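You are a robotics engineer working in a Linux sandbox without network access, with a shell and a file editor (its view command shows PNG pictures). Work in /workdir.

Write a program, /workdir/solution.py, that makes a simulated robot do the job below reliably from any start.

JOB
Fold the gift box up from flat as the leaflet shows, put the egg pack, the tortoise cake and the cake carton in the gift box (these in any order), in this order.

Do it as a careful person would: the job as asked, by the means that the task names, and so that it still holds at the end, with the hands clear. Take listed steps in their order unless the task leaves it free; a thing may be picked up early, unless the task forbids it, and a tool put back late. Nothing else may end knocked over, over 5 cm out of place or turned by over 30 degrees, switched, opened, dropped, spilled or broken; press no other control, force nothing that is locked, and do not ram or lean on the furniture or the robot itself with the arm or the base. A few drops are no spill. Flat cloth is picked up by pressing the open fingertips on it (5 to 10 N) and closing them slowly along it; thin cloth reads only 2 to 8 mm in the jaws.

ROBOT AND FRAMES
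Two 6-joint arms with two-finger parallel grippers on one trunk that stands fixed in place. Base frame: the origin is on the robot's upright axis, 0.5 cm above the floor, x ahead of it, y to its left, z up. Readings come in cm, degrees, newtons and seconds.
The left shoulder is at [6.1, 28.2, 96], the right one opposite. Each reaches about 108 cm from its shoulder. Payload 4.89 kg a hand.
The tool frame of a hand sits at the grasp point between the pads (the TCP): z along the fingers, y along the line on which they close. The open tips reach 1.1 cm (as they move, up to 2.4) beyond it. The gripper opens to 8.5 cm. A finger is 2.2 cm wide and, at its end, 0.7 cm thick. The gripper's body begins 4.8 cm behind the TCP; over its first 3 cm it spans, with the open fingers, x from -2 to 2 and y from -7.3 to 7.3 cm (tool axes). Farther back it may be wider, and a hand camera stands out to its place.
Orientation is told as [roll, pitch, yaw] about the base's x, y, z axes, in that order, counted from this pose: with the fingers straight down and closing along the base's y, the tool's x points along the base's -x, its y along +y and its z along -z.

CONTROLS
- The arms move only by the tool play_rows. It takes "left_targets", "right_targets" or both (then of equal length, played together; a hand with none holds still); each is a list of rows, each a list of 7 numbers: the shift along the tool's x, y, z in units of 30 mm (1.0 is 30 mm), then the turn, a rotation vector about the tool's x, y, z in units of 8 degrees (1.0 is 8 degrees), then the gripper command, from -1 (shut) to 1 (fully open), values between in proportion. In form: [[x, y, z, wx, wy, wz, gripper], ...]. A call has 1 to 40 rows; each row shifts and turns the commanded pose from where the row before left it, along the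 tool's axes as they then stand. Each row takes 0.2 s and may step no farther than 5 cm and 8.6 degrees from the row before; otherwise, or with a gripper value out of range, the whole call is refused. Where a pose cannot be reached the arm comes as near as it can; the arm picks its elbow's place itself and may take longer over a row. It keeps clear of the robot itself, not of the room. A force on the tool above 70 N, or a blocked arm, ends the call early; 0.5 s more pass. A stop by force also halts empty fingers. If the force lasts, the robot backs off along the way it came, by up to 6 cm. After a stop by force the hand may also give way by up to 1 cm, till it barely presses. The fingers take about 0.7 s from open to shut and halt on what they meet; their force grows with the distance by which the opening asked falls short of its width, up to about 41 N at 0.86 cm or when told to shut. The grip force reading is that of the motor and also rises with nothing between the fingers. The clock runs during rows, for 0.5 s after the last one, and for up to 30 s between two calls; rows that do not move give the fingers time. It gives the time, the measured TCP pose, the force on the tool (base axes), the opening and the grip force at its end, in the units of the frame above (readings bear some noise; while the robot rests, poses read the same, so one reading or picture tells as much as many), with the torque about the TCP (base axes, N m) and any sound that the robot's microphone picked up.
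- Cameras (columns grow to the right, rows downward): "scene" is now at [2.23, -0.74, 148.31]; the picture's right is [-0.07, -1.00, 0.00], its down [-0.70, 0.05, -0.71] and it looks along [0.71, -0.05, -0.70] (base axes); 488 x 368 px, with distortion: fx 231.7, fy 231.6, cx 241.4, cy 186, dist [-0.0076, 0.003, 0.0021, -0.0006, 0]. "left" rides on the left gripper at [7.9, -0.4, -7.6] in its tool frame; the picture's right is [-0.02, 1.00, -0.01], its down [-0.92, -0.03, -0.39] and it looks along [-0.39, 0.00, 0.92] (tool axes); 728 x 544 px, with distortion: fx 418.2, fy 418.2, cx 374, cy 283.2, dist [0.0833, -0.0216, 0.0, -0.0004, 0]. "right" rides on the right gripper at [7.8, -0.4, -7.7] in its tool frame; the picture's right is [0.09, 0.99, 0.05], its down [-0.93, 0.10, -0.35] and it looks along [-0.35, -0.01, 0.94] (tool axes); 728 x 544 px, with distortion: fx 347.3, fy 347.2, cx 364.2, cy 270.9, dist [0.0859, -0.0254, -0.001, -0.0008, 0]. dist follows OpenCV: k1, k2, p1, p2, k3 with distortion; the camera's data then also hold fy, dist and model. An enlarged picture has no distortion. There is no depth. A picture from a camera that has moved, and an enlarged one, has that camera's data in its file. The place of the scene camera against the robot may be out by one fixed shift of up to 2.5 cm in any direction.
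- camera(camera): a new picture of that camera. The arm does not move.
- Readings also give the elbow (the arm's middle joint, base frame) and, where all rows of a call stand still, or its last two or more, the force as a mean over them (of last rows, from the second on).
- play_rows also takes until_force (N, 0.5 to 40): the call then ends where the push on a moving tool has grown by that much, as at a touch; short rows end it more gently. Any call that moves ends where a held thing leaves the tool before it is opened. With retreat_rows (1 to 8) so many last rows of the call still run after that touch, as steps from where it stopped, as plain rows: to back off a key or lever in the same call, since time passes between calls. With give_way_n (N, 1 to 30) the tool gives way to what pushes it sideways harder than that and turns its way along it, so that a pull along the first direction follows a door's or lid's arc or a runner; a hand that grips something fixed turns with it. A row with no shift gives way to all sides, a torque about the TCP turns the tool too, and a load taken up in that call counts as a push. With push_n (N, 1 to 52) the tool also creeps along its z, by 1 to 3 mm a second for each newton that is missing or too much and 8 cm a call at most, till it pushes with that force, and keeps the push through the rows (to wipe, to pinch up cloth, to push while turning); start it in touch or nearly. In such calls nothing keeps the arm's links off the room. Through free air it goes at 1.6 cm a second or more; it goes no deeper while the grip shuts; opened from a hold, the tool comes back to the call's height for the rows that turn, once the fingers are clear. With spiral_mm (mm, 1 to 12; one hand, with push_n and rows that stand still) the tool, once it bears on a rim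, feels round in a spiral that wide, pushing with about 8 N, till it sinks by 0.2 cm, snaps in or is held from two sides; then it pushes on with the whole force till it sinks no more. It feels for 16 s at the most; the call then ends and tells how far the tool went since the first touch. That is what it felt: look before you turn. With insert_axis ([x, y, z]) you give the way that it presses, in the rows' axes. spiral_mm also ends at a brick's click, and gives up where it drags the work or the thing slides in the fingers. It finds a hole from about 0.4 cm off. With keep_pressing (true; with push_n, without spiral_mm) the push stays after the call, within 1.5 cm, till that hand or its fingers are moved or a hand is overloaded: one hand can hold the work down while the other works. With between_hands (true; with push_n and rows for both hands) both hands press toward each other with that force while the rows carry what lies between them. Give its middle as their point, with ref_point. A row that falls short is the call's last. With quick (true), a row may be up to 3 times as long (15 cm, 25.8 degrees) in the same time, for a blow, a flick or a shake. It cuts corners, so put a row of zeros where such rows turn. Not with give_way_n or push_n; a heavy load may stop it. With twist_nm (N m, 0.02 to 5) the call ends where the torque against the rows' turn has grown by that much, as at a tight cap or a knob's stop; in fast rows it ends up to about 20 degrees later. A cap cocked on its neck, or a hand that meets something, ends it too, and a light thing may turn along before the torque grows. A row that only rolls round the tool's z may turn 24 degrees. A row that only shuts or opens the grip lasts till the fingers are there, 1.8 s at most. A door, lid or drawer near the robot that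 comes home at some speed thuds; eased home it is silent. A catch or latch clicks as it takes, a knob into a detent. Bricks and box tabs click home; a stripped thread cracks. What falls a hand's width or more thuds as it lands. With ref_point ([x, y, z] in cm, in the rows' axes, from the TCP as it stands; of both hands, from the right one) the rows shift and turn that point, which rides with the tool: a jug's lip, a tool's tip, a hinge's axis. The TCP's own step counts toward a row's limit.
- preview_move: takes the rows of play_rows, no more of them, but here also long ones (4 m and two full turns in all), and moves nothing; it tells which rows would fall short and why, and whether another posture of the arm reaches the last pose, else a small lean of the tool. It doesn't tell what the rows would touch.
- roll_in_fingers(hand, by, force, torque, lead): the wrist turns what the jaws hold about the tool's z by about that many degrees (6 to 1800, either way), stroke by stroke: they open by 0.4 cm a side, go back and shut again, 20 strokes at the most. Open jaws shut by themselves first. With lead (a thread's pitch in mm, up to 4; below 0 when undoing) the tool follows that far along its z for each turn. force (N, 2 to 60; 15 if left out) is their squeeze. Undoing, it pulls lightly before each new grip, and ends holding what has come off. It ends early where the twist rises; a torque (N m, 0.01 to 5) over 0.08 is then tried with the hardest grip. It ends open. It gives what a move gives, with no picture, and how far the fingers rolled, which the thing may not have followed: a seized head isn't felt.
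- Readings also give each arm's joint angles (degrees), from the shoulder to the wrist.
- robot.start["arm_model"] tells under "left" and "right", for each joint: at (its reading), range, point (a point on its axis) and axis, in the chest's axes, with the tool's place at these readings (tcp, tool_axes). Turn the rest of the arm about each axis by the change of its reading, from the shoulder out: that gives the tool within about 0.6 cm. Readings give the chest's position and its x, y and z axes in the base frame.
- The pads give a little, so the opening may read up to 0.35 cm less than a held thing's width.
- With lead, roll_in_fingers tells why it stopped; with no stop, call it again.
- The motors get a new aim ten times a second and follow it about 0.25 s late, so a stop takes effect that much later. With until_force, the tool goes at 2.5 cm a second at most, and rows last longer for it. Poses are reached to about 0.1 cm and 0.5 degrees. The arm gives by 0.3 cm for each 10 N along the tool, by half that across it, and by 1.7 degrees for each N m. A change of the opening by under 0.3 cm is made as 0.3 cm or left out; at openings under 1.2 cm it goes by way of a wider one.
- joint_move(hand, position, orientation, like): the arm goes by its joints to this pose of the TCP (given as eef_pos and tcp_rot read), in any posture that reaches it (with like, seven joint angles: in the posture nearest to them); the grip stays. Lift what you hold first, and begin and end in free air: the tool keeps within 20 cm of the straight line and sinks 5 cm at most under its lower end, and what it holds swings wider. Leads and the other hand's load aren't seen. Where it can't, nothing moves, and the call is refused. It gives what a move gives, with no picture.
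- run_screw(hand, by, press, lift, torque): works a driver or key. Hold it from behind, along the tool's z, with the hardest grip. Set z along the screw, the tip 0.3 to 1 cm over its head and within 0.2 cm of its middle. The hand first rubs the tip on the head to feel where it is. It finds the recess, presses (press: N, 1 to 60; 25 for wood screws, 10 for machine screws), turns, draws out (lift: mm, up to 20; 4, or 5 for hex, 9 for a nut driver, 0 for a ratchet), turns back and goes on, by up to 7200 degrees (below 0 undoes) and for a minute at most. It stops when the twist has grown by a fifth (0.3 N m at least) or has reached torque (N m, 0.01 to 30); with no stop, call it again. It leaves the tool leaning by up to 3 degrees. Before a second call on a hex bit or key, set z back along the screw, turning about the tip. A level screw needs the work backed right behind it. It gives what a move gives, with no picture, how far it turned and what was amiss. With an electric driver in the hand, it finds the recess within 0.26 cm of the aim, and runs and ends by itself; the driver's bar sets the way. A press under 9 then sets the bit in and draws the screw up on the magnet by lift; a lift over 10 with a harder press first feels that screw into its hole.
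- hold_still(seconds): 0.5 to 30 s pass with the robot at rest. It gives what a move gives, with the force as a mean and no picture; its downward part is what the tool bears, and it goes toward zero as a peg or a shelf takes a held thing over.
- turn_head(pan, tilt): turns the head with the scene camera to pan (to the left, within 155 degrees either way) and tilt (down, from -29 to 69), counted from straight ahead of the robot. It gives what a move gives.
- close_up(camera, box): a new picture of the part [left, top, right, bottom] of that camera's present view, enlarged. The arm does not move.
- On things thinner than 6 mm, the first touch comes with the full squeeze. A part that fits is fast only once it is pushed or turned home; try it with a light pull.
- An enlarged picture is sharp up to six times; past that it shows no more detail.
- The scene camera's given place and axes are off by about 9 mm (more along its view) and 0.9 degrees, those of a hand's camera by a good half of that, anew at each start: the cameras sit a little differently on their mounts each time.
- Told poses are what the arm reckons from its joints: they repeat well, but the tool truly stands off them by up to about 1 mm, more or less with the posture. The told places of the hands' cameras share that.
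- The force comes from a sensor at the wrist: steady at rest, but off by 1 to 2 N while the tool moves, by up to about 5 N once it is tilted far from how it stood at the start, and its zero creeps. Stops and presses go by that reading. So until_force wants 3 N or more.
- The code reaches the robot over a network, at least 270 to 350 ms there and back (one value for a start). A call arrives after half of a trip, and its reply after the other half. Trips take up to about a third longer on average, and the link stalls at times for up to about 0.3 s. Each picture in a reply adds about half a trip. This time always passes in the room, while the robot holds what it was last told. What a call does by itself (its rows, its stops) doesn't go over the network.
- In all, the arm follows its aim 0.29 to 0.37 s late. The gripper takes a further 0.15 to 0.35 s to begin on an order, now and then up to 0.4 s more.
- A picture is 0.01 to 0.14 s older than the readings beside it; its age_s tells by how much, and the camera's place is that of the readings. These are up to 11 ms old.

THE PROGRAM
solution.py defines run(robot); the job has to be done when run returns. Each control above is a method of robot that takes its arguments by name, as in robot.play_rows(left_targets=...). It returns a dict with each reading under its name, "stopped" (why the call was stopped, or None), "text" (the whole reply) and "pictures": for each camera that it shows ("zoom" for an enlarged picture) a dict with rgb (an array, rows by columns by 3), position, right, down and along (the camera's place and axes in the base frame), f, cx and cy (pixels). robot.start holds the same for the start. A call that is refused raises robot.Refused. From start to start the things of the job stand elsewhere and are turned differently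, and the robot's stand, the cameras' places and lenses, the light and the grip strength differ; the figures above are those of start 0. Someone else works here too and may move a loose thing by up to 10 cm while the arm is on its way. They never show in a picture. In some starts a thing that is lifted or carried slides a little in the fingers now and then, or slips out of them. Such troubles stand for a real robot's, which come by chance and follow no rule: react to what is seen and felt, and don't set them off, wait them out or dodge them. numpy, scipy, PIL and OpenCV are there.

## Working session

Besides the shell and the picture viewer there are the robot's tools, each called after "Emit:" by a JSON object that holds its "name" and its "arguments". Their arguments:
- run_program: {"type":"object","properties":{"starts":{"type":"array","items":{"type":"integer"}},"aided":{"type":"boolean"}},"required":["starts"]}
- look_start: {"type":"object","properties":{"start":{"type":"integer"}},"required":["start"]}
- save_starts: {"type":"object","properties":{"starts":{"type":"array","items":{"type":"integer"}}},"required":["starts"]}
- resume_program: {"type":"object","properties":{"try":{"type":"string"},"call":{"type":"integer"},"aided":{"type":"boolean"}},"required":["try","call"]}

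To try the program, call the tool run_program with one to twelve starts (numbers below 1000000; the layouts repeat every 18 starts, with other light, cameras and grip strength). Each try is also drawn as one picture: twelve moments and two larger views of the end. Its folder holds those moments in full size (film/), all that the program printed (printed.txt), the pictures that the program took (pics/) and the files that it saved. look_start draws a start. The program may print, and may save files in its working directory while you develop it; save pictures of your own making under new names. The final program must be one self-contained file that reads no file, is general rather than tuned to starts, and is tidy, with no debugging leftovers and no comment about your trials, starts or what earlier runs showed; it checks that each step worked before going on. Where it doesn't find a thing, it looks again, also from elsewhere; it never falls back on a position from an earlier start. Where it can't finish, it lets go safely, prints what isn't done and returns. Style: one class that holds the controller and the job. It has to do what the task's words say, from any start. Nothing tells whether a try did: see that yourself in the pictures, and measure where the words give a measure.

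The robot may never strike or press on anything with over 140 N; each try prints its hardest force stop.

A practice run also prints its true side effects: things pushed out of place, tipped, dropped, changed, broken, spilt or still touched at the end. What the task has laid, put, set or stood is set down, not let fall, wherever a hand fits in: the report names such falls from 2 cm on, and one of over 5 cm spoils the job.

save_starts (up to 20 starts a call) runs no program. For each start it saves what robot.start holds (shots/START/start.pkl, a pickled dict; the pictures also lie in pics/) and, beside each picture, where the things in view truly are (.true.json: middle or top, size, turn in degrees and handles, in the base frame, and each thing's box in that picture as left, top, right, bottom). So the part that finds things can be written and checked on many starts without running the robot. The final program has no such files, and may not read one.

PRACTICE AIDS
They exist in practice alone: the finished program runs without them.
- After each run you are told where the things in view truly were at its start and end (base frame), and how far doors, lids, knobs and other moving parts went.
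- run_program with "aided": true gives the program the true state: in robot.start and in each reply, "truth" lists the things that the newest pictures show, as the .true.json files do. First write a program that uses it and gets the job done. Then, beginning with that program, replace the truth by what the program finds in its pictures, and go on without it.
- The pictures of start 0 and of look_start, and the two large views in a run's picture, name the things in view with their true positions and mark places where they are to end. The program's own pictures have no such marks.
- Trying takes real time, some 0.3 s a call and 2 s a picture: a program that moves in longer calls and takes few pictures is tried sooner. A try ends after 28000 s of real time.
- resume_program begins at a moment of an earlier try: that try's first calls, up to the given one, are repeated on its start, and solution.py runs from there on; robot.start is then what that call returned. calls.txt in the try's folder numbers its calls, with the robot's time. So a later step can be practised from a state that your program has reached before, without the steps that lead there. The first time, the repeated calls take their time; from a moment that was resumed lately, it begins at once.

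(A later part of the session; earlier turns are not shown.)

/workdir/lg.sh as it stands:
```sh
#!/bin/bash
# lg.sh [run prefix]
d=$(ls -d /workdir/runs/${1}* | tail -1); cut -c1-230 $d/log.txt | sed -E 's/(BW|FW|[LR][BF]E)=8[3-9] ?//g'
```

Emit:
{"name": "run_program", "arguments": {"starts": [5,6,8,10,11,12,13,16,17], "aided": true}}

```text
start 5: the program ran to its end; ended at 611 s after 255 calls; force stops 0; side effects: none; picture: runs/044_start5/film.png
truly, at the start (base frame, cm): gift box middle [48.5, -25.5, 73.9], turned -105.0 degrees; egg pack middle [68.9, 3.5, 77.1], turned 77.0 degrees; gift box inside top [48.9, -25.6, 74.0], turned -105.0 degrees; tortoise cake middle [61.4, 5.1, 75.5], turned -75.0 degrees; cake carton middle [53.9, 6.7, 76.1], turned 73.0 degrees; gift box right outer wall middle [45.4, -37.3, 73.9], turned to 0.0 degrees (shut 90.0, open 0.0); gift box right wall top middle [44.7, -40.0, 73.9], turned to 0.0 degrees (shut 90.0, open 0.0); gift box right back ear middle [53.9, -39.5, 73.9], turned to 0.0 degrees (shut 90.0, open 0.0); gift box right inner wall middle [43.9, -42.7, 73.9], turned to 0.0 degrees (shut 90.0, open 0.0); gift box right front ear middle [36.9, -35.0, 73.9], turned to 0.0 degrees (shut 90.0, open 0.0); gift box back wall middle [57.1, -27.8, 73.9], turned to 0.0 degrees (shut 90.0, open 0.0); gift box front wall middle [39.8, -23.2, 73.9], turned to 0.0 degrees (shut 90.0, open 0.0); gift box left outer wall middle [51.6, -13.7, 73.9], turned to 0.0 degrees (shut 90.0, open 0.0); gift box left back ear middle [60.1, -16.0, 73.9], turned to 0.0 degrees (shut 90.0, open 0.0); sweets tray middle [61.0, 5.6, 74.4], turned -101.0 degrees; gift box left front ear middle [43.0, -11.5, 73.9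], turned to 0.0 degrees (shut 90.0, open 0.0)
truly, at the end (base frame, cm): gift box middle [48.7, -26.9, 73.9], turned -105.0 degrees; egg pack middle [50.4, -20.8, 76.9], turned 164.0 degrees; gift box inside top [49.1, -27.0, 74.0], turned -105.0 degrees; tortoise cake middle [48.6, -26.5, 75.3], turned -76.0 degrees; cake carton middle [47.0, -32.8, 75.9], turned 165.0 degrees; gift box left wall top middle [51.1, -17.8, 79.1], turned to 88.7 degrees (shut 90.0, open 0.0); gift box right wall top middle [46.3, -35.9, 79.1], turned to 88.7 degrees (shut 90.0, open 0.0); gift box back wall middle [54.9, -28.5, 76.5], turned to 89.4 degrees (shut 90.0, open 0.0); gift box front wall middle [42.5, -25.2, 76.5], turned to 89.4 degrees (shut 90.0, open 0.0); gift box left inner wall middle [51.0, -18.1, 76.6], turned to 90.4 degrees (shut 90.0, open 0.0); gift box right inner wall middle [46.4, -35.7, 76.6], turned to 90.5 degrees (shut 90.0, open 0.0); gift box left outer wall middle [51.2, -17.6, 76.5], turned to 89.5 degrees (shut 90.0, open 0.0); gift box right outer wall middle [46.2, -36.2, 76.5], turned to 89.5 degrees (shut 90.0, open 0.0); gift box left back ear middle [54.6, -18.7, 76.4], turned to 89.6 degrees (shut 90.0, open 0.0); gift box left front ear middle [47.7, -16.9, 76.4], turned to 89.6 degrees (shut 90.0, open 0.0); gift box right back ear middle [49.7, -36.8, 76.4], turned to 89.6 degrees (shut 90.0, open 0.0)
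truly, parts that move: gift box right outer wall turns from 90 (shut) to 0 (open) degrees: 0 at the start, 0 to 91.2 on the way, 89.5 at the end; gift box right wall top turns from 90 (shut) to 0 (open) degrees: 0 at the start, 0 to 103.7 on the way, 88.7 at the end; gift box right back ear turns from 90 (shut) to 0 (open) degrees: 0 at the start, -34.1 to 143.2 on the way, 89.6 at the end; gift box right inner wall turns from 90 (shut) to 0 (open) degrees: 0 at the start, 0 to 106.9 on the way, 90.5 at the end; gift box right front ear turns from 90 (shut) to 0 (open) degrees: 0 at the start, -28.6 to 143.4 on the way, 89.6 at the end; gift box back wall turns from 90 (shut) to 0 (open) degrees: 0 at the start, 0 to 151.3 on the way, 89.4 at the end; gift box front wall turns from 90 (shut) to 0 (open) degrees: 0 at the start, 0 to 150.2 on the way, 89.4 at the end; gift box left outer wall turns from 90 (shut) to 0 (open) degrees: 0 at the start, 0 to 90.5 on the way, 89.5 at the end

start 6: the program ran to its end; ended at 631 s after 261 calls; force stops 0; side effects: none; picture: runs/044_start6/film.png
truly, at the start (base frame, cm): gift box middle [48.7, -20.3, 75.0], turned -94.0 degrees; egg pack middle [62.9, 18.4, 78.2], turned 107.0 degrees; gift box inside top [49.1, -20.4, 75.1], turned -94.0 degrees; tortoise cake middle [54.1, 15.1, 76.5], turned -53.0 degrees; cake carton middle [46.3, 10.5, 77.1], turned -67.0 degrees; sweets tray middle [55.4, 15.2, 75.6], turned -64.0 degrees; gift box leaflet middle [82.0, -23.2, 88.2], turned -96.0 degrees; gift box right back ear middle [56.7, -33.0, 75.0], turned to 0.0 degrees (shut 90.0, open 0.0); gift box left inner wall middle [49.9, -2.6, 75.0], turned to 0.0 degrees (shut 90.0, open 0.0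); gift box back wall middle [57.7, -20.9, 75.0], turned to 0.0 degrees (shut 90.0, open 0.0); gift box right outer wall middle [48.0, -32.5, 75.0], turned to 0.0 degrees (shut 90.0, open 0.0); gift box right wall top middle [47.8, -35.3, 75.0], turned to 0.0 degrees (shut 90.0, open 0.0); gift box right inner wall middle [47.6, -38.1, 75.0], turned to 0.0 degrees (shut 90.0, open 0.0); gift box left wall top middle [49.7, -5.3, 75.0], turned to 0.0 degrees (shut 90.0, open 0.0); gift box left outer wall middle [49.5, -8.2, 75.0], turned to 0.0 degrees (shut 90.0, open 0.0); gift box left back ear middle [58.3, -8.8, 75.0], turned to 0.0 degrees (shut 90.0, open 0.0)
truly, at the end (base frame, cm): gift box middle [49.2, -21.8, 75.0], turned -94.0 degrees; egg pack middle [49.7, -15.7, 77.9], turned 176.0 degrees; gift box inside top [49.6, -21.8, 75.1], turned -94.0 degrees; tortoise cake middle [49.0, -21.8, 76.3], turned -53.0 degrees; cake carton middle [48.9, -28.2, 76.8], turned -4.0 degrees; gift box right wall top middle [48.6, -31.2, 80.2], turned to 88.8 degrees (shut 90.0, open 0.0); gift box left wall top middle [49.8, -12.4, 80.2], turned to 88.9 degrees (shut 90.0, open 0.0); gift box back wall middle [55.6, -22.2, 77.6], turned to 89.4 degrees (shut 90.0, open 0.0); gift box front wall middle [42.8, -21.4, 77.6], turned to 89.4 degrees (shut 90.0, open 0.0); gift box right inner wall middle [48.6, -30.9, 77.6], turned to 90.4 degrees (shut 90.0, open 0.0); gift box left inner wall middle [49.8, -12.7, 77.6], turned to 90.3 degrees (shut 90.0, open 0.0); gift box right outer wall middle [48.6, -31.4, 77.6], turned to 89.5 degrees (shut 90.0, open 0.0); gift box left outer wall middle [49.8, -12.2, 77.6], turned to 89.5 degrees (shut 90.0, open 0.0); gift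 box right front ear middle [45.0, -30.9, 77.5], turned to 89.6 degrees (shut 90.0, open 0.0); gift box left back ear middle [53.3, -12.7, 77.5], turned to 89.6 degrees (shut 90.0, open 0.0); gift box left front ear middle [46.2, -12.2, 77.5], turned to 89.6 degrees (shut 90.0, open 0.0)
truly, parts that move: gift box right back ear turns from 90 (shut) to 0 (open) degrees: 0 at the start, -41.7 to 144.5 on the way, 89.6 at the end; gift box left inner wall turns from 90 (shut) to 0 (open) degrees: 0 at the start, -0.6 to 106.7 on the way, 90.3 at the end; gift box back wall turns from 90 (shut) to 0 (open) degrees: 0 at the start, 0 to 153 on the way, 89.4 at the end; gift box right outer wall turns from 90 (shut) to 0 (open) degrees: 0 at the start, 0 to 90.9 on the way, 89.5 at the end; gift box right wall top turns from 90 (shut) to 0 (open) degrees: 0 at the start, 0 to 103.2 on the way, 88.8 at the end; gift box right inner wall turns from 90 (shut) to 0 (open) degrees: 0 at the start, 0 to 106.3 on the way, 90.4 at the end; gift box left wall top turns from 90 (shut) to 0 (open) degrees: 0 at the start, 0 to 100.6 on the way, 88.9 at the end; gift box left outer wall turns from 90 (shut) to 0 (open) degrees: 0 at the start, 0 to 90.5 on the way, 89.5 at the end

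start 8: the program ran to its end; ended at 599 s after 253 calls; force stops 0; side effects: none; picture: runs/044_start8/film.png
truly, at the start (base frame, cm): gift box middle [55.9, -11.0, 74.8], turned -77.0 degrees; egg pack middle [61.2, 25.7, 77.9], turned 100.0 degrees; gift box inside top [56.3, -10.9, 74.9], turned -77.0 degrees; tortoise cake middle [53.2, 26.2, 76.4], turned -82.0 degrees; cake carton middle [44.1, 25.6, 77.1], turned 154.0 degrees; sweets tray middle [52.5, 25.9, 75.4], turned -86.0 degrees; gift box front wall middle [47.2, -13.0, 74.8], turned to 0.0 degrees (shut 90.0, open 0.0); gift box back wall middle [64.6, -9.0, 74.8], turned to 0.0 degrees (shut 90.0, open 0.0); gift box left outer wall middle [53.2, 0.9, 74.8], turned to 0.0 degrees (shut 90.0, open 0.0); gift box right outer wall middle [58.6, -22.9, 74.8], turned to 0.0 degrees (shut 90.0, open 0.0); gift box left front ear middle [44.6, -1.1, 74.8], turned to 0.0 degrees (shut 90.0, open 0.0); gift box right front ear middle [50.0, -24.8, 74.8], turned to 0.0 degrees (shut 90.0, open 0.0); gift box left wall top middle [52.6, 3.7, 74.8], turned to 0.0 degrees (shut 90.0, open 0.0); gift box right wall top middle [59.2, -25.6, 74.8], turned to 0.0 degrees (shut 90.0, open 0.0); gift box left back ear middle [61.8, 2.8, 74.8], turned to 0.0 degrees (shut 90.0, open 0.0); gift box right back ear middle [67.2, -20.9, 74.8], turned to 0.0 degrees (shut 90.0, open 0.0)
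truly, at the end (base frame, cm): gift box middle [56.8, -12.0, 74.8], turned -77.0 degrees; egg pack middle [55.5, -5.7, 77.7], turned -166.0 degrees; gift box inside top [57.1, -12.0, 74.9], turned -77.0 degrees; tortoise cake middle [56.8, -11.7, 76.2], turned -82.0 degrees; cake carton middle [58.1, -18.1, 76.9], turned -166.0 degrees; gift box left wall top middle [54.6, -2.9, 80.1], turned to 89.8 degrees (shut 90.0, open 0.0); gift box right wall top middle [58.9, -21.2, 80.1], turned to 88.5 degrees (shut 90.0, open 0.0); gift box back wall middle [63.0, -10.6, 77.5], turned to 89.1 degrees (shut 90.0, open 0.0); gift box front wall middle [50.6, -13.5, 77.5], turned to 89.4 degrees (shut 90.0, open 0.0); gift box left inner wall middle [54.6, -3.2, 77.5], turned to 89.4 degrees (shut 90.0, open 0.0); gift box right inner wall middle [58.9, -20.9, 77.5], turned to 90.7 degrees (shut 90.0, open 0.0); gift box left outer wall middle [54.5, -2.7, 77.5], turned to 89.5 degrees (shut 90.0, open 0.0); gift box right outer wall middle [59.0, -21.4, 77.5], turned to 89.5 degrees (shut 90.0, open 0.0); gift box left back ear middle [58.1, -2.1, 77.3], turned to 89.6 degrees (shut 90.0, open 0.0); gift box left front ear middle [51.1, -3.8, 77.3], turned to 89.6 degrees (shut 90.0, open 0.0); gift box right back ear middle [62.4, -20.3, 77.3], turned to 89.6 degrees (shut 90.0, open 0.0)
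truly, parts that move: gift box front wall turns from 90 (shut) to 0 (open) degrees: 0 at the start, 0 to 153.3 on the way, 89.4 at the end; gift box back wall turns from 90 (shut) to 0 (open) degrees: 0 at the start, 0 to 151.5 on the way, 89.1 at the end; gift box left outer wall turns from 90 (shut) to 0 (open) degrees: 0 at the start, 0 to 90.5 on the way, 89.5 at the end; gift box right outer wall turns from 90 (shut) to 0 (open) degrees: 0 at the start, 0 to 90.9 on the way, 89.5 at the end; gift box left front ear turns from 90 (shut) to 0 (open) degrees: 0 at the start, -43.4 to 143.9 on the way, 89.6 at the end; gift box right front ear turns from 90 (shut) to 0 (open) degrees: 0 at the start, -43.4 to 145.5 on the way, 89.6 at the end; gift box left wall top turns from 90 (shut) to 0 (open) degrees: 0 at the start, 0 to 102.8 on the way, 89.8 at the end; gift box right wall top turns from 90 (shut) to 0 (open) degrees: 0 at the start, -0.7 to 102.4 on the way, 88.5 at the end

start 10: the program ran to its end; ended at 601 s after 254 calls; force stops 0; side effects: none; picture: runs/044_start10/film.png
truly, at the start (base frame, cm): gift box middle [53.7, -19.0, 75.1], turned -100.0 degrees; egg pack middle [69.2, 17.3, 78.0], turned 86.0 degrees; gift box inside top [54.1, -19.1, 75.2], turned -100.0 degrees; tortoise cake middle [60.1, 18.4, 76.7], turned 26.0 degrees; cake carton middle [52.6, 19.5, 77.3], turned 99.0 degrees; gift box right outer wall middle [51.6, -31.1, 75.1], turned to 0.0 degrees (shut 90.0, open 0.0); gift box right back ear middle [60.3, -32.5, 75.1], turned to 0.0 degrees (shut 90.0, open 0.0); gift box right wall top middle [51.1, -33.9, 75.1], turned to 0.0 degrees (shut 90.0, open 0.0); sweets tray middle [59.7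, 17.9, 75.6], turned -97.0 degrees; gift box right inner wall middle [50.7, -36.6, 75.1], turned to 0.0 degrees (shut 90.0, open 0.0); gift box back wall middle [62.5, -20.6, 75.1], turned to 0.0 degrees (shut 90.0, open 0.0); gift box right front ear middle [43.0, -29.5, 75.1], turned to 0.0 degrees (shut 90.0, open 0.0); gift box front wall middle [44.9, -17.5, 75.1], turned to 0.0 degrees (shut 90.0, open 0.0); gift box left inner wall middle [56.8, -1.5, 75.1], turned to 0.0 degrees (shut 90.0, open 0.0); gift box leaflet middle [85.6, -20.0, 88.2], turned -93.0 degrees; gift box left outer wall middle [55.8, -7.0, 75.1], turned to 0.0 degrees (shut 90.0, open 0.0)
truly, at the end (base frame, cm): gift box middle [54.2, -20.4, 75.1], turned -100.0 degrees; egg pack middle [55.7, -14.2, 77.8], turned 170.0 degrees; gift box inside top [54.6, -20.5, 75.2], turned -100.0 degrees; tortoise cake middle [54.0, -20.2, 76.5], turned 26.0 degrees; cake carton middle [53.0, -26.8, 77.1], turned 170.0 degrees; gift box left wall top middle [55.8, -11.2, 80.3], turned to 88.7 degrees (shut 90.0, open 0.0); gift box right wall top middle [52.6, -29.7, 80.3], turned to 89.5 degrees (shut 90.0, open 0.0); gift box back wall middle [60.5, -21.5, 77.7], turned to 89.3 degrees (shut 90.0, open 0.0); gift box front wall middle [47.9, -19.4, 77.7], turned to 89.3 degrees (shut 90.0, open 0.0); gift box left inner wall middle [55.8, -11.5, 77.7], turned to 90.6 degrees (shut 90.0, open 0.0); gift box right inner wall middle [52.7, -29.4, 77.7], turned to 89.7 degrees (shut 90.0, open 0.0); gift box left outer wall middle [55.9, -11.0, 77.7], turned to 89.5 degrees (shut 90.0, open 0.0); gift box right outer wall middle [52.6, -29.9, 77.7], turned to 89.5 degrees (shut 90.0, open 0.0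); gift box left back ear middle [59.3, -11.8, 77.6], turned to 89.6 degrees (shut 90.0, open 0.0); gift box left front ear middle [52.3, -10.6, 77.6], turned to 89.6 degrees (shut 90.0, open 0.0); gift box right back ear middle [56.1, -30.3, 77.6], turned to 89.6 degrees (shut 90.0, open 0.0)
truly, parts that move: gift box right outer wall turns from 90 (shut) to 0 (open) degrees: 0 at the start, 0 to 90.9 on the way, 89.5 at the end; gift box right back ear turns from 90 (shut) to 0 (open) degrees: 0 at the start, -43 to 144.1 on the way, 89.6 at the end; gift box right wall top turns from 90 (shut) to 0 (open) degrees: 0 at the start, 0 to 101.1 on the way, 89.5 at the end; gift box right inner wall turns from 90 (shut) to 0 (open) degrees: 0 at the start, 0 to 106.4 on the way, 89.7 at the end; gift box back wall turns from 90 (shut) to 0 (open) degrees: 0 at the start, 0 to 153.3 on the way, 89.3 at the end; gift box right front ear turns from 90 (shut) to 0 (open) degrees: 0 at the start, -37.3 to 143.7 on the way, 89.6 at the end; gift box front wall turns from 90 (shut) to 0 (open) degrees: 0 at the start, 0 to 152 on the way, 89.3 at the end; gift box left inner wall turns from 90 (shut) to 0 (open) degrees: 0 at the start, 0 to 106.4 on the way, 90.6 at the end

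start 11: the program ran to its end; ended at 598 s after 263 calls; force stops 0; side effects: none; picture: runs/044_start11/film.png
truly, at the start (base frame, cm): gift box middle [52.1, -17.8, 73.8], turned -95.0 degrees; egg pack middle [67.0, 17.7, 76.7], turned 90.0 degrees; gift box inside top [52.5, -17.8, 73.9], turned -95.0 degrees; tortoise cake middle [59.2, 16.6, 75.3], turned 105.0 degrees; cake carton middle [50.1, 15.9, 76.1], turned -77.0 degrees; gift box leaflet middle [84.0, -22.7, 87.0], turned -104.0 degrees; gift box right back ear middle [59.7, -30.7, 73.8], turned to 0.0 degrees (shut 90.0, open 0.0); gift box back wall middle [61.0, -18.6, 73.8], turned to 0.0 degrees (shut 90.0, open 0.0); gift box right outer wall middle [50.9, -29.9, 73.8], turned to 0.0 degrees (shut 90.0, open 0.0); gift box right wall top middle [50.7, -32.7, 73.8], turned to 0.0 degrees (shut 90.0, open 0.0); gift box right inner wall middle [50.4, -35.5, 73.8], turned to 0.0 degrees (shut 90.0, open 0.0); sweets tray middle [58.1, 16.7, 74.4], turned -80.0 degrees; gift box right front ear middle [42.2, -29.0, 73.8], turned to 0.0 degrees (shut 90.0, open 0.0); gift box front wall middle [43.2, -16.9, 73.8], turned to 0.0 degrees (shut 90.0, open 0.0); gift box left back ear middle [62.0, -6.5, 73.8], turned to 0.0 degrees (shut 90.0, open 0.0); gift box left outer wall middle [53.3, -5.6, 73.8], turned to 0.0 degrees (shut 90.0, open 0.0)
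truly, at the end (base frame, cm): gift box middle [52.7, -19.0, 73.8], turned -95.0 degrees; egg pack middle [53.3, -12.8, 76.5], turned 173.0 degrees; gift box inside top [53.1, -19.0, 73.9], turned -95.0 degrees; tortoise cake middle [52.1, -19.2, 75.2], turned 103.0 degrees; cake carton middle [52.2, -25.4, 75.9], turned -5.0 degrees; gift box right wall top middle [51.8, -28.3, 79.0], turned to 88.7 degrees (shut 90.0, open 0.0); gift box left wall top middle [53.6, -9.6, 79.0], turned to 89.6 degrees (shut 90.0, open 0.0); gift box back wall middle [59.1, -19.5, 76.4], turned to 89.1 degrees (shut 90.0, open 0.0); gift box front wall middle [46.3, -18.4, 76.4], turned to 89.2 degrees (shut 90.0, open 0.0); gift box right inner wall middle [51.9, -28.0, 76.5], turned to 90.6 degrees (shut 90.0, open 0.0); gift box left inner wall middle [53.5, -9.9, 76.5], turned to 89.6 degrees (shut 90.0, open 0.0); gift box right outer wall middle [51.8, -28.5, 76.5], turned to 89.5 degrees (shut 90.0, open 0.0); gift box left outer wall middle [53.6, -9.4, 76.5], turned to 89.5 degrees (shut 90.0, open 0.0); gift box right back ear middle [55.4, -28.6, 76.3], turned to 89.6 degrees (shut 90.0, open 0.0); gift box right front ear middle [48.3, -28.0, 76.3], turned to 89.6 degrees (shut 90.0, open 0.0); gift box left back ear middle [57.1, -10.0, 76.3], turned to 89.6 degrees (shut 90.0, open 0.0)
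truly, parts that move: gift box right back ear turns from 90 (shut) to 0 (open) degrees: 0 at the start, -42.9 to 143 on the way, 89.6 at the end; gift box back wall turns from 90 (shut) to 0 (open) degrees: 0 at the start, 0 to 153.3 on the way, 89.1 at the end; gift box right outer wall turns from 90 (shut) to 0 (open) degrees: 0 at the start, 0 to 91.1 on the way, 89.5 at the end; gift box right wall top turns from 90 (shut) to 0 (open) degrees: 0 at the start, 0 to 100.6 on the way, 88.7 at the end; gift box right inner wall turns from 90 (shut) to 0 (open) degrees: 0 at the start, 0 to 106.2 on the way, 90.6 at the end; gift box right front ear turns from 90 (shut) to 0 (open) degrees: 0 at the start, -28.4 to 145.8 on the way, 89.6 at the end; gift box front wall turns from 90 (shut) to 0 (open) degrees: 0 at the start, 0 to 150.2 on the way, 89.2 at the end; gift box left back ear turns from 90 (shut) to 0 (open) degrees: 0 at the start, -42.9 to 144.5 on the way, 89.6 at the end

start 12: the program ran to its end; ended at 621 s after 265 calls; force stops 0; side effects: none; picture: runs/044_start12/film.png
truly, at the start (base frame, cm): gift box middle [51.8, -23.7, 74.5], turned -87.0 degrees; egg pack middle [62.8, 5.7, 77.8], turned 76.0 degrees; gift box inside top [52.2, -23.7, 74.6], turned -87.0 degrees; tortoise cake middle [54.2, 8.0, 76.2], turned -58.0 degrees; cake carton middle [46.9, 13.5, 76.7], turned 161.0 degrees; gift box right back ear middle [61.2, -35.4, 74.5], turned to 0.0 degrees (shut 90.0, open 0.0); gift box right wall top middle [52.6, -38.7, 74.5], turned to 0.0 degrees (shut 90.0, open 0.0); gift box right inner wall middle [52.8, -41.5, 74.5], turned to 0.0 degrees (shut 90.0, open 0.0); gift box right outer wall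 middle [52.5, -35.9, 74.5], turned to 0.0 degrees (shut 90.0, open 0.0); gift box back wall middle [60.7, -23.2, 74.5], turned to 0.0 degrees (shut 90.0, open 0.0); gift box right front ear middle [43.7, -36.3, 74.5], turned to 0.0 degrees (shut 90.0, open 0.0); gift box leaflet middle [84.0, -22.9, 87.7], turned -77.0 degrees; sweets tray middle [54.4, 9.4, 75.1], turned -112.0 degrees; gift box front wall middle [42.8, -24.2, 74.5], turned to 0.0 degrees (shut 90.0, open 0.0); gift box left back ear middle [59.9, -11.1, 74.5], turned to 0.0 degrees (shut 90.0, open 0.0); gift box left inner wall middle [50.8, -5.9, 74.5], turned to 0.0 degrees (shut 90.0, open 0.0)
truly, at the end (base frame, cm): gift box middle [52.6, -24.9, 74.5], turned -86.0 degrees; egg pack middle [52.3, -18.6, 77.6], turned -176.0 degrees; gift box inside top [53.0, -24.8, 74.6], turned -86.0 degrees; tortoise cake middle [52.6, -24.5, 76.0], turned -58.0 degrees; cake carton middle [52.9, -31.0, 76.5], turned -176.0 degrees; gift box left wall top middle [52.0, -15.5, 79.7], turned to 88.7 degrees (shut 90.0, open 0.0); gift box right wall top middle [53.1, -34.2, 79.7], turned to 88.4 degrees (shut 90.0, open 0.0); gift box back wall middle [58.9, -24.5, 77.1], turned to 89.3 degrees (shut 90.0, open 0.0); gift box front wall middle [46.2, -25.3, 77.1], turned to 89.4 degrees (shut 90.0, open 0.0); gift box left inner wall middle [52.0, -15.8, 77.2], turned to 90.5 degrees (shut 90.0, open 0.0); gift box right inner wall middle [53.1, -33.9, 77.2], turned to 90.8 degrees (shut 90.0, open 0.0); gift box left outer wall middle [52.0, -15.3, 77.1], turned to 89.5 degrees (shut 90.0, open 0.0); gift box right outer wall middle [53.2, -34.4, 77.1], turned to 89.5 degrees (shut 90.0, open 0.0);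 gift box left back ear middle [55.5, -15.3, 77.0], turned to 89.6 degrees (shut 90.0, open 0.0); gift box left front ear middle [48.4, -15.7, 77.0], turned to 89.6 degrees (shut 90.0, open 0.0); gift box right back ear middle [56.7, -34.0, 77.0], turned to 89.6 degrees (shut 90.0, open 0.0)
truly, parts that move: gift box right back ear turns from 90 (shut) to 0 (open) degrees: 0 at the start, -36.4 to 144.4 on the way, 89.6 at the end; gift box right wall top turns from 90 (shut) to 0 (open) degrees: 0 at the start, 0 to 103.7 on the way, 88.4 at the end; gift box right inner wall turns from 90 (shut) to 0 (open) degrees: 0 at the start, 0 to 95.4 on the way, 90.8 at the end; gift box right outer wall turns from 90 (shut) to 0 (open) degrees: 0 at the start, 0 to 91 on the way, 89.5 at the end; gift box back wall turns from 90 (shut) to 0 (open) degrees: 0 at the start, 0 to 151.8 on the way, 89.3 at the end; gift box right front ear turns from 90 (shut) to 0 (open) degrees: 0 at the start, -38.7 to 146.2 on the way, 89.6 at the end; gift box front wall turns from 90 (shut) to 0 (open) degrees: 0 at the start, 0 to 152.3 on the way, 89.4 at the end; gift box left back ear turns from 90 (shut) to 0 (open) degrees: 0 at the start, -36.4 to 144.7 on the way, 89.6 at the end

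start 13: the program ran to its end; ended at 657 s after 290 calls; force stops 0; side effects: none; picture: runs/044_start13/film.png
truly, at the start (base frame, cm): gift box middle [60.8, -18.4, 73.4], turned -98.0 degrees; egg pack middle [77.3, 17.0, 76.6], turned 92.0 degrees; gift box inside top [61.2, -18.5, 73.5], turned -98.0 degrees; tortoise cake middle [65.4, 18.5, 75.0], turned 178.0 degrees; cake carton middle [57.3, 19.6, 75.5], turned -83.0 degrees; gift box right back ear middle [67.7, -31.7, 73.4], turned to 0.0 degrees (shut 90.0, open 0.0); gift box right outer wall middle [59.0, -30.5, 73.4], turned to 0.0 degrees (shut 90.0, open 0.0); gift box right wall top middle [58.6, -33.3, 73.4], turned to 0.0 degrees (shut 90.0, open 0.0); gift box right inner wall middle [58.2, -36.0, 73.4], turned to 0.0 degrees (shut 90.0, open 0.0); gift box back wall middle [69.7, -19.7, 73.4], turned to 0.0 degrees (shut 90.0, open 0.0); sweets tray middle [66.6, 18.0, 74.0], turned -92.0 degrees; gift box right front ear middle [50.3, -29.2, 73.4], turned to 0.0 degrees (shut 90.0, open 0.0); gift box front wall middle [51.9, -17.1, 73.4], turned to 0.0 degrees (shut 90.0, open 0.0); gift box leaflet middle [94.9, -18.7, 86.6], turned -93.0 degrees; gift box left back ear middle [71.3, -7.7, 73.4], turned to 0.0 degrees (shut 90.0, open 0.0); gift box left outer wall middle [62.6, -6.3, 73.4], turned to 0.0 degrees (shut 90.0, open 0.0)
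truly, at the end (base frame, cm): gift box middle [61.4, -19.5, 73.4], turned -98.0 degrees; egg pack middle [62.2, -13.5, 76.4], turned 170.0 degrees; gift box inside top [61.8, -19.5, 73.5], turned -98.0 degrees; tortoise cake middle [61.4, -19.4, 74.7], turned 178.0 degrees; cake carton middle [60.7, -25.8, 75.3], turned -8.0 degrees; gift box right wall top middle [60.0, -28.7, 78.6], turned to 89.2 degrees (shut 90.0, open 0.0); gift box left wall top middle [62.7, -10.2, 78.6], turned to 88.7 degrees (shut 90.0, open 0.0); gift box back wall middle [67.7, -20.4, 76.0], turned to 88.9 degrees (shut 90.0, open 0.0); gift box front wall middle [55.0, -18.5, 76.0], turned to 88.9 degrees (shut 90.0, open 0.0); gift box right inner wall middle [60.1, -28.5, 76.1], turned to 90.0 degrees (shut 90.0, open 0.0); gift box left inner wall middle [62.7, -10.5, 76.1], turned to 90.5 degrees (shut 90.0, open 0.0); gift box right outer wall middle [60.0, -29.0, 76.0], turned to 89.5 degrees (shut 90.0, open 0.0); gift box left outer wall middle [62.7, -10.0, 76.0], turned to 89.5 degrees (shut 90.0, open 0.0); gift box right back ear middle [63.6, -29.2, 75.9], turned to 89.6 degrees (shut 90.0, open 0.0); gift box right front ear middle [56.5, -28.2, 75.9], turned to 89.6 degrees (shut 90.0, open 0.0); gift box left back ear middle [66.3, -10.7, 75.9], turned to 89.6 degrees (shut 90.0, open 0.0)
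truly, parts that move: gift box right back ear turns from 90 (shut) to 0 (open) degrees: 0 at the start, -40.1 to 145.3 on the way, 89.6 at the end; gift box right outer wall turns from 90 (shut) to 0 (open) degrees: 0 at the start, 0 to 90.9 on the way, 89.5 at the end; gift box right wall top turns from 90 (shut) to 0 (open) degrees: 0 at the start, 0 to 101.4 on the way, 89.2 at the end; gift box right inner wall turns from 90 (shut) to 0 (open) degrees: 0 at the start, -0.4 to 107.7 on the way, 90 at the end; gift box back wall turns from 90 (shut) to 0 (open) degrees: 0 at the start, 0 to 152.6 on the way, 88.9 at the end; gift box right front ear turns from 90 (shut) to 0 (open) degrees: 0 at the start, -33.8 to 143.1 on the way, 89.6 at the end; gift box front wall turns from 90 (shut) to 0 (open) degrees: 0 at the start, 0 to 151.3 on the way, 88.9 at the end; gift box left back ear turns from 90 (shut) to 0 (open) degrees: 0 at the start, -40.1 to 144.5 on the way, 89.6 at the end

start 16: the program ran to its end; ended at 626 s after 257 calls; force stops 1, the hardest at 70 N; side effects: none; picture: runs/044_start16/film.png
truly, at the start (base frame, cm): gift box middle [47.8, -15.2, 74.4], turned -87.0 degrees; egg pack middle [59.5, 19.8, 77.4], turned 88.0 degrees; gift box inside top [48.2, -15.2, 74.5], turned -87.0 degrees; tortoise cake middle [50.2, 21.5, 75.9], turned -139.0 degrees; cake carton middle [42.5, 24.2, 76.6], turned -128.0 degrees; sweets tray middle [50.1, 20.9, 74.9], turned -104.0 degrees; gift box leaflet middle [80.1, -14.9, 87.6], turned -80.0 degrees; gift box right back ear middle [57.3, -26.9, 74.4], turned to 0.0 degrees (shut 90.0, open 0.0); teal toddler t-shirt middle [90.8, 38.5, 77.6], its own corners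 (two of the hem, then the upper outer ends) [[84.7, 37.7, 74.5], [90.0, 37.9, 74.5], [94.7, 28.6, 74.4], [85.1, 45.3, 74.4]], the middle of its top edge [99.9, 37.7, 74.8], 20% lying open; gift box right outer wall middle [48.5, -27.4, 74.4], turned to 0.0 degrees (shut 90.0, open 0.0); gift box right wall top middle [48.7, -30.2, 74.4], turned to 0.0 degrees (shut 90.0, open 0.0); gift box back wall middle [56.8, -14.8, 74.4], turned to 0.0 degrees (shut 90.0, open 0.0); gift box right inner wall middle [48.8, -33.0, 74.4], turned to 0.0 degrees (shut 90.0, open 0.0); gift box right front ear middle [39.7, -27.9, 74.4], turned to 0.0 degrees (shut 90.0, open 0.0); gift box front wall middle [38.9, -15.7, 74.4], turned to 0.0 degrees (shut 90.0, open 0.0); gift box left back ear middle [56.0, -2.6, 74.4], turned to 0.0 degrees (shut 90.0, open 0.0)
truly, at the end (base frame, cm): gift box middle [48.5, -16.5, 74.4], turned -87.0 degrees; egg pack middle [48.3, -10.4, 77.2], turned -175.0 degrees; gift box inside top [48.9, -16.4, 74.5], turned -87.0 degrees; tortoise cake middle [48.9, -16.7, 75.7], turned -141.0 degrees; cake carton middle [48.8, -22.8, 76.4], turned 3.0 degrees; gift box right wall top middle [48.9, -25.8, 79.6], turned to 88.6 degrees (shut 90.0, open 0.0); gift box left wall top middle [48.0, -7.1, 79.6], turned to 89.3 degrees (shut 90.0, open 0.0); gift box front wall middle [42.1, -16.8, 77.0], turned to 88.9 degrees (shut 90.0, open 0.0); gift box back wall middle [54.9, -16.1, 77.0], turned to 88.9 degrees (shut 90.0, open 0.0); gift box right inner wall middle [48.9, -25.5, 77.1], turned to 90.6 degrees (shut 90.0, open 0.0); gift box right outer wall middle [49.0, -26.1, 77.0], turned to 89.5 degrees (shut 90.0, open 0.0); gift box left inner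 wall middle [48.0, -7.4, 77.1], turned to 90.0 degrees (shut 90.0, open 0.0); gift box right front ear middle [45.4, -26.0, 76.9], turned to 89.6 degrees (shut 90.0, open 0.0); gift box left outer wall middle [48.0, -6.9, 77.0], turned to 89.5 degrees (shut 90.0, open 0.0); gift box right back ear middle [52.5, -25.6, 76.9], turned to 89.6 degrees (shut 90.0, open 0.0); gift box left front ear middle [44.4, -7.3, 76.9], turned to 89.6 degrees (shut 90.0, open 0.0)
truly, parts that move: gift box right back ear turns from 90 (shut) to 0 (open) degrees: 0 at the start, -40.3 to 145 on the way, 89.6 at the end; gift box right outer wall turns from 90 (shut) to 0 (open) degrees: 0 at the start, 0 to 90.8 on the way, 89.5 at the end; gift box right wall top turns from 90 (shut) to 0 (open) degrees: 0 at the start, 0 to 103.7 on the way, 88.6 at the end; gift box back wall turns from 90 (shut) to 0 (open) degrees: 0 at the start, 0 to 152.7 on the way, 88.9 at the end; gift box right inner wall turns from 90 (shut) to 0 (open) degrees: 0 at the start, -0.6 to 107.4 on the way, 90.6 at the end; gift box right front ear turns from 90 (shut) to 0 (open) degrees: 0 at the start, -41.6 to 143.3 on the way, 89.6 at the end; gift box front wall turns from 90 (shut) to 0 (open) degrees: 0 at the start, 0 to 152.9 on the way, 88.9 at the end; gift box left back ear turns from 90 (shut) to 0 (open) degrees: 0 at the start, -40.3 to 144.3 on the way, 89.5 at the end

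start 17: the program ran to its end; ended at 590 s after 245 calls; force stops 0; side effects: none; picture: runs/044_start17/film.png
truly, at the start (base frame, cm): gift box middle [59.8, -19.8, 74.4], turned -83.0 degrees; egg pack middle [66.4, 16.6, 77.4], turned -122.0 degrees; gift box inside top [60.2, -19.8, 74.5], turned -83.0 degrees; tortoise cake middle [56.6, 16.1, 76.0], turned 60.0 degrees; cake carton middle [47.8, 18.0, 76.8], turned -171.0 degrees; sweets tray middle [57.0, 17.0, 75.0], turned -100.0 degrees; gift box front wall middle [51.0, -21.0, 74.4], turned to 0.0 degrees (shut 90.0, open 0.0); gift box right front ear middle [52.7, -33.0, 74.4], turned to 0.0 degrees (shut 90.0, open 0.0); gift box right outer wall middle [61.4, -31.9, 74.4], turned to 0.0 degrees (shut 90.0, open 0.0); gift box right wall top middle [61.8, -34.7, 74.4], turned to 0.0 degrees (shut 90.0, open 0.0); gift box right inner wall middle [62.1, -37.5, 74.4], turned to 0.0 degrees (shut 90.0, open 0.0); gift box left front ear middle [49.6, -8.9, 74.4], turned to 0.0 degrees (shut 90.0, open 0.0); gift box left inner wall middle [57.5, -2.1, 74.4], turned to 0.0 degrees (shut 90.0, open 0.0); gift box left outer wall middle [58.3, -7.7, 74.4], turned to 0.0 degrees (shut 90.0, open 0.0); gift box back wall middle [68.7, -18.7, 74.4], turned to 0.0 degrees (shut 90.0, open 0.0); gift box right back ear middle [70.1, -30.7, 74.4], turned to 0.0 degrees (shut 90.0, open 0.0)
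truly, at the end (base frame, cm): gift box middle [60.5, -20.9, 74.4], turned -83.0 degrees; egg pack middle [59.7, -14.6, 77.2], turned 9.0 degrees; gift box inside top [60.9, -20.9, 74.5], turned -83.0 degrees; tortoise cake middle [60.4, -20.9, 75.7], turned 59.0 degrees; cake carton middle [61.0, -27.1, 76.5], turned -173.0 degrees; gift box right wall top middle [61.7, -30.2, 79.6], turned to 88.5 degrees (shut 90.0, open 0.0); gift box left wall top middle [59.3, -11.6, 79.6], turned to 89.5 degrees (shut 90.0, open 0.0); gift box back wall middle [66.8, -20.1, 77.0], turned to 89.4 degrees (shut 90.0, open 0.0); gift box front wall middle [54.2, -21.7, 77.0], turned to 89.4 degrees (shut 90.0, open 0.0); gift box right inner wall middle [61.6, -29.9, 77.1], turned to 90.7 degrees (shut 90.0, open 0.0); gift box left inner wall middle [59.3, -11.9, 77.1], turned to 89.8 degrees (shut 90.0, open 0.0); gift box right outer wall middle [61.7, -30.4, 77.0], turned to 89.5 degrees (shut 90.0, open 0.0); gift box left outer wall middle [59.3, -11.4, 77.0], turned to 89.5 degrees (shut 90.0, open 0.0); gift box right back ear middle [65.2, -29.8, 76.9], turned to 89.6 degrees (shut 90.0, open 0.0); gift box right front ear middle [58.1, -30.7, 76.9], turned to 89.6 degrees (shut 90.0, open 0.0); gift box left back ear middle [62.8, -11.2, 76.9], turned to 89.6 degrees (shut 90.0, open 0.0)
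truly, parts that move: gift box front wall turns from 90 (shut) to 0 (open) degrees: 0 at the start, 0 to 151.7 on the way, 89.4 at the end; gift box right front ear turns from 90 (shut) to 0 (open) degrees: 0 at the start, -35.9 to 144.7 on the way, 89.6 at the end; gift box right outer wall turns from 90 (shut) to 0 (open) degrees: 0 at the start, 0 to 90.9 on the way, 89.5 at the end; gift box right wall top turns from 90 (shut) to 0 (open) degrees: 0 at the start, 0 to 102.8 on the way, 88.5 at the end; gift box right inner wall turns from 90 (shut) to 0 (open) degrees: 0 at the start, -0.7 to 107.4 on the way, 90.7 at the end; gift box left front ear turns from 90 (shut) to 0 (open) degrees: 0 at the start, -35.9 to 144.7 on the way, 89.6 at the end; gift box left inner wall turns from 90 (shut) to 0 (open) degrees: 0 at the start, -0.5 to 106.4 on the way, 89.8 at the end; gift box left outer wall turns from 90 (shut) to 0 (open) degrees: 0 at the start, 0 to 90.5 on the way, 89.5 at the end
```

```bash
cd /workdir; for d in runs/044_*; do echo "== $d $(cat $d/printed.txt)"; grep '!!' $d/log.txt | grep -v "held thing left" | cut -c1-170; grep -c "held thing left" $d/log.txt; done
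```

```text
== runs/044_start10 
162  384 !! heard click, click
187  445 !! heard click, click
2
== runs/044_start11 
160  368 !! heard click, click
185  426 !! heard click, click
1
== runs/044_start12 
156  373 !! heard click, click
183  437 !! heard click, click
3
== runs/044_start13 
160  373 !! heard click, click
186  432 !! heard click, click
4
== runs/044_start16 
155  382 !! heard click, click
168  418 !! STOP stopped in row 5 (right hand): the force on the tool passed its limit at 70 N (the readings are from after the stop); the commanded pose is now the me
181  447 !! heard click, click
2
== runs/044_start17 
152  372 !! heard click, click
176  431 !! heard click, click
2
== runs/044_start5 
106  270 !! off right travel aim (12.0,-0.0,17.0) by (-0.0,0.0,0.7) F (0,-1,0)
149  368 !! heard click, click
174  427 !! heard click, click
1
== runs/044_start6 
156  382 !! heard click, click
182  446 !! heard click, click
4
== runs/044_start8 
156  375 !! heard click, click
180  434 !! heard click, click
2
```

```bash
cd /workdir && ./lg.sh 044_start16 | awk '$1>=150 && $1<=182' | cut -c1-200; sed -n '163,172p' runs/044_start16/calls.txt | cut -c1-200; for d in runs/044_*; do echo "== $d"; grep -E "grip.*ask|pick@" $d/log.txt | awk '/grip/{n++; last=$0} /pick/{print $5, n/2, last; n=0}' | cut -c1-110; done
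```

```text
153  376 squeeze_end@139 right -> True | LIW=3 LOW=42 LWT=5 RBE=90 RFE=90 RIW=98 ROW=90 RWT=82
155  382 !! heard click, click
155  382 lock_end@134 right -> None | LIW=3 LOW=42 LWT=5 RBE=90 RFE=90 RIW=91 ROW=90 RWT=89
162  397      fit gift box left err=(0.02,0.08,0.03) yaw+0.1 q=0.81 front=86.92 back=87.78 outer=42.61 inner=9.19
162  397 pin@155 right -> None | LIW=3 LOW=42 LWT=5 RBE=90 RFE=90 RIW=91 ROW=89 RWT=89
165  411 roll_in@162 left -> True | LBE=90 LFE=90 LIW=56 LOW=90 LWT=104 RBE=90 RFE=90 RIW=91 ROW=89 RWT=89
168  418 !! STOP stopped in row 5 (right hand): the force on the tool passed its limit at 70 N (the readings are from after the stop); the commanded pose is now the me
179  441 squeeze_end@165 left -> True | LBE=90 LFE=90 LIW=97 LOW=90 LWT=82 RBE=90 RFE=90 RIW=91 ROW=89 RWT=89
181  447 !! heard click, click
181  447 lock_end@155 left -> None | LBE=90 LFE=90 LIW=90 LOW=90 LWT=89 RBE=90 RFE=90 RIW=91 ROW=90 RWT=89
163 402.0 s play_rows
164 407.4 s play_rows
165 411.1 s play_rows
166 413.0 s play_rows
167 415.3 s play_rows
168 417.6 s play_rows
169 419.7 s play_rows
170 421.9 s play_rows
171 423.8 s play_rows
172 425.8 s play_rows
== runs/044_start10
cake 1 197  471      grip (5.32, 0.0) ask 4.40 4.73 13.2 tips (-38.86,-8.30,1.67)
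egg 1.5 218  521      grip (5.0, 0.0) ask 4.13 4.44 12.7 tips (-40.16,8.21,1.69)
tortoise 2.5 243  578      grip (5.47, 0.0) ask 4.47 4.56 2.0 tips (-39.40,-0.85,0.62)
== runs/044_start11
cake 1 195  453      grip (5.08, 0.1) ask 4.20 4.49 9.9 tips (-34.32,-5.32,1.81)
egg 1.5 225  518      grip (5.52, 0.1) ask 4.63 4.97 15.7 tips (-38.05,10.59,1.67)
tortoise 3.5 251  574      grip (5.8, 0.1) ask 4.73 4.76 2.9 tips (-36.08,3.05,0.58)
== runs/044_start12
cake 1 194  464      grip (5.72, 0.1) ask 4.80 5.12 10.8 tips (-38.48,-3.04,1.56)
egg 1.5 223  531      grip (5.32, 0.1) ask 4.38 4.64 10.6 tips (-29.82,12.12,1.66)
tortoise 5.5 254  598      grip (5.72, 0.0) ask 4.46 4.56 2.2 tips (-32.44,3.62,0.65)
== runs/044_start13
cake 1 196  457      grip (5.42, 0.0) ask 4.50 4.93 14.3 tips (-38.13,-9.28,1.63)
cake 1.5 218  505      grip (5.28, 0.0) ask 4.40 4.83 15.0 tips (-35.07,-8.88,1.77)
egg 1.5 247  568      grip (5.6, 0.0) ask 4.68 4.93 8.6 tips (-38.23,10.56,1.57)
tortoise 5.5 279  634      grip (6.16, 0.0) ask 4.85 4.87 2.6 tips (-38.00,-1.26,0.69)
== runs/044_start16
cake 1 191  475      grip (5.31, 0.1) ask 4.40 4.65 13.6 tips (-40.73,-3.69,1.71)
egg 1.5 219  543      grip (5.84, 0.1) ask 4.91 5.08 12.2 tips (-35.84,12.60,1.53)
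tortoise 3.5 246  603      grip (5.96, 0.0) ask 4.92 4.83 3.3 tips (-37.92,3.48,0.59)
== runs/044_start17
cake 1 186  456      grip (5.44, 0.2) ask 4.50 4.79 9.3 tips (-40.05,-7.31,1.60)
egg 1.5 207  507      grip (5.29, 0.0) ask 4.41 4.73 11.5 tips (-36.47,10.79,1.59)
tortoise 3.5 234  567      grip (5.32, 0.1) ask 4.23 4.28 2.2 tips (-37.32,0.83,0.62)
== runs/044_start5
cake 1 185  456      grip (5.52, 0.1) ask 4.60 4.95 6.6 tips (-33.52,-3.61,1.60)
egg 2.5 215  525      grip (5.39, 0.1) ask 4.40 4.73 6.4 tips (-34.59,11.61,1.58)
tortoise 4.5 243  587      grip (5.48, 0.0) ask 4.31 4.4 2.5 tips (-34.10,3.99,0.59)
== runs/044_start6
cake 1 193  474      grip (5.24, 0.1) ask 4.30 4.71 15.8 tips (-31.78,-4.91,1.64)
egg 1.5 221  540      grip (5.33, 0.0) ask 4.43 4.65 7.8 tips (-40.92,11.11,1.56)
tortoise 3.5 248  602      grip (5.52, 0.0) ask 4.46 4.53 2.1 tips (-37.15,2.52,0.70)
== runs/044_start8
cake 1 190  460      grip (5.5, 0.1) ask 4.60 4.93 13.6 tips (-39.43,-3.22,1.58)
egg 1.5 215  518      grip (5.12, 0.1) ask 4.26 4.48 11.0 tips (-35.77,13.00,1.60)
tortoise 3.5 242  576      grip (5.89, 0.0) ask 4.82 4.8 2.2 tips (-37.99,5.17,0.63)
```

```bash
cd /workdir && grep -H "passed its limit" runs/*/log.txt | cut -c1-150; ./lg.sh 044_start13 | awk '$1>=186 && $1<=232' | cut -c1-200
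```

```text
runs/032_start15/log.txt: 38   90 !! STOP stopped in row 10 (right hand): the force on the tool passed its limit at 70 N (the readings are from after 
runs/032_start15/log.txt: 46  108 !! STOP stopped in row 8 (right hand): the force on the tool passed its limit at 70 N (the readings are from after t
runs/032_start15/log.txt:183  444 !! STOP stopped in row 3 (right hand): the force on the tool passed its limit at 85 N (the readings are from after t
runs/034_start1/log.txt:158  389 !! STOP stopped in row 4 (left hand): the force on the tool passed its limit at 70 N (the readings are from after the
runs/034_start14/log.txt:144  327 !! STOP stopped in row 4 (left hand): the force on the tool passed its limit at 70 N (the readings are from after th
runs/034_start14/log.txt:170  388 !! STOP stopped in row 4 (right hand): the force on the tool passed its limit at 70 N (the readings are from after t
runs/034_start14/log.txt:203  491 !! STOP stopped in row 12 (left hand): the force on the tool passed its limit at 93 N (the readings are from after t
runs/034_start14/log.txt:204  492 !! STOP stopped in row 3 (left hand): the force on the tool passed its limit at 94 N (the readings are from after th
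runs/034_start14/log.txt:205  494 !! STOP stopped in row 3 (left hand): the force on the tool passed its limit at 95 N (the readings are from after th
runs/034_start14/log.txt:206  495 !! STOP stopped in row 3 (left hand): the force on the tool passed its limit at 104 N (the readings are from after t
runs/034_start3/log.txt:164  397 !! STOP stopped in row 4 (right hand): the force on the tool passed its limit at 70 N (the readings are from after th
runs/034_start4/log.txt:178  422 !! STOP stopped in row 1 (left hand): the force on the tool passed its limit at 83 N (the readings are from after the
runs/044_start16/log.txt:168  418 !! STOP stopped in row 5 (right hand): the force on the tool passed its limit at 70 N (the readings are from after t
186  432 !! heard click, click
186  432 lock_end@160 left -> None | LBE=90 LFE=90 LIW=90 LOW=90 LWT=89 RBE=90 RFE=90 RIW=90 ROW=90 RWT=89
189  438      search cake carton 0.93
189  438      search cake carton 0.95
189  438      search egg pack 1.33
189  438      fit egg pack left err=(0.07,-1.00,-0.04) yaw-0.1 q=0.38 scale=1.04
189  438      search tortoise cake 1.63
189  438      fit tortoise cake left err=(-0.04,-0.00,-0.04) yaw+2.0 q=1.00 scale=1.11
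191  446      search cake carton 0.94
191  446      search cake carton 0.95
191  446 locate@189 left cake carton -> True | egg(-38.2,10.7,0.5)y10t0 tor(-38.0,-1.2,0.5)y96t0 cak(-38.0,-9.4,0.5)y15t0
195  456      grip (6.33, 0.1) ask 5.40 5.42 0.0 tips (-38.12,-9.30,1.64)
196  457      grip (5.42, 0.0) ask 4.50 4.93 14.3 tips (-38.13,-9.28,1.63)
196  457 pick@191 left cake carton -> True | egg(-38.2,10.7,0.5)y10t0 tor(-38.0,-1.2,0.5)y96t0 cak(-35.0,-8.6,0.5)y13t0
199  463      fit gift box right err=(0.13,0.00,0.01) yaw-0.2 q=0.83 
203  471      fit gift box right err=(0.18,0.01,0.01) yaw-0.0 q=0.76 
208  486      grip (4.83, 13.9) ask 5.90 5.88 0.0 tips (-38.20,-9.63,1.80)
209  488 put_back@205 left cake carton -> None | egg(-38.3,10.6,0.5)y10t0 tor(-38.2,-1.4,0.5)y96t0 cak(-35.0,-8.7,0.5)y15t0
209  488 place@196 left cake carton -> False | egg(-38.3,10.6,0.5)y10t0 tor(-38.2,-1.4,0.5)y96t0 cak(-35.0,-8.7,0.5)y15t0
211  489      search cake carton 0.92
211  489      search cake carton 0.93
213  492      search cake carton 0.92
213  492      search cake carton 0.93
213  492 locate@209 left cake carton -> True | egg(-38.3,10.6,0.5)y10t0 tor(-38.2,-1.4,0.5)y96t0 cak(-35.0,-8.7,0.5)y15t0
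217  502      grip (6.19, 0.1) ask 5.30 5.28 0.0 tips (-35.09,-8.86,1.75)
218  505      grip (5.28, 0.0) ask 4.40 4.83 15.0 tips (-35.07,-8.88,1.77)
218  505 pick@213 left cake carton -> True | egg(-38.3,10.6,0.5)y10t0 tor(-38.2,-1.4,0.5)y96t0 cak(-35.0,-8.8,0.5)y15t0
221  510      fit gift box right err=(0.12,0.02,0.01) yaw+0.1 q=0.86 
224  520      grip (4.83, 14.9) ask 5.80 5.81 0.1 tips (3.79,0.05,1.53)
225  521 place@218 left cake carton -> True | egg(-38.3,10.6,0.5)y10t0 tor(-38.1,-1.4,0.5)y96t0 cak(3.8,0.1,0.2)y90t0
230  534 push_to_end@225 left cake carton -> None | egg(-38.3,10.6,0.5)y10t0 tor(-38.1,-1.4,0.5)y96t0 cak(6.4,0.1,0.2)y90t0
232  537      search cake carton 0.89
232  537      search cake carton 0.95
232  537 locate@230 left cake carton -> True | egg(-38.3,10.6,0.5)y10t0 tor(-38.1,-1.4,0.5)y96t0 cak(6.4,0.1,0.2)y90t0
```

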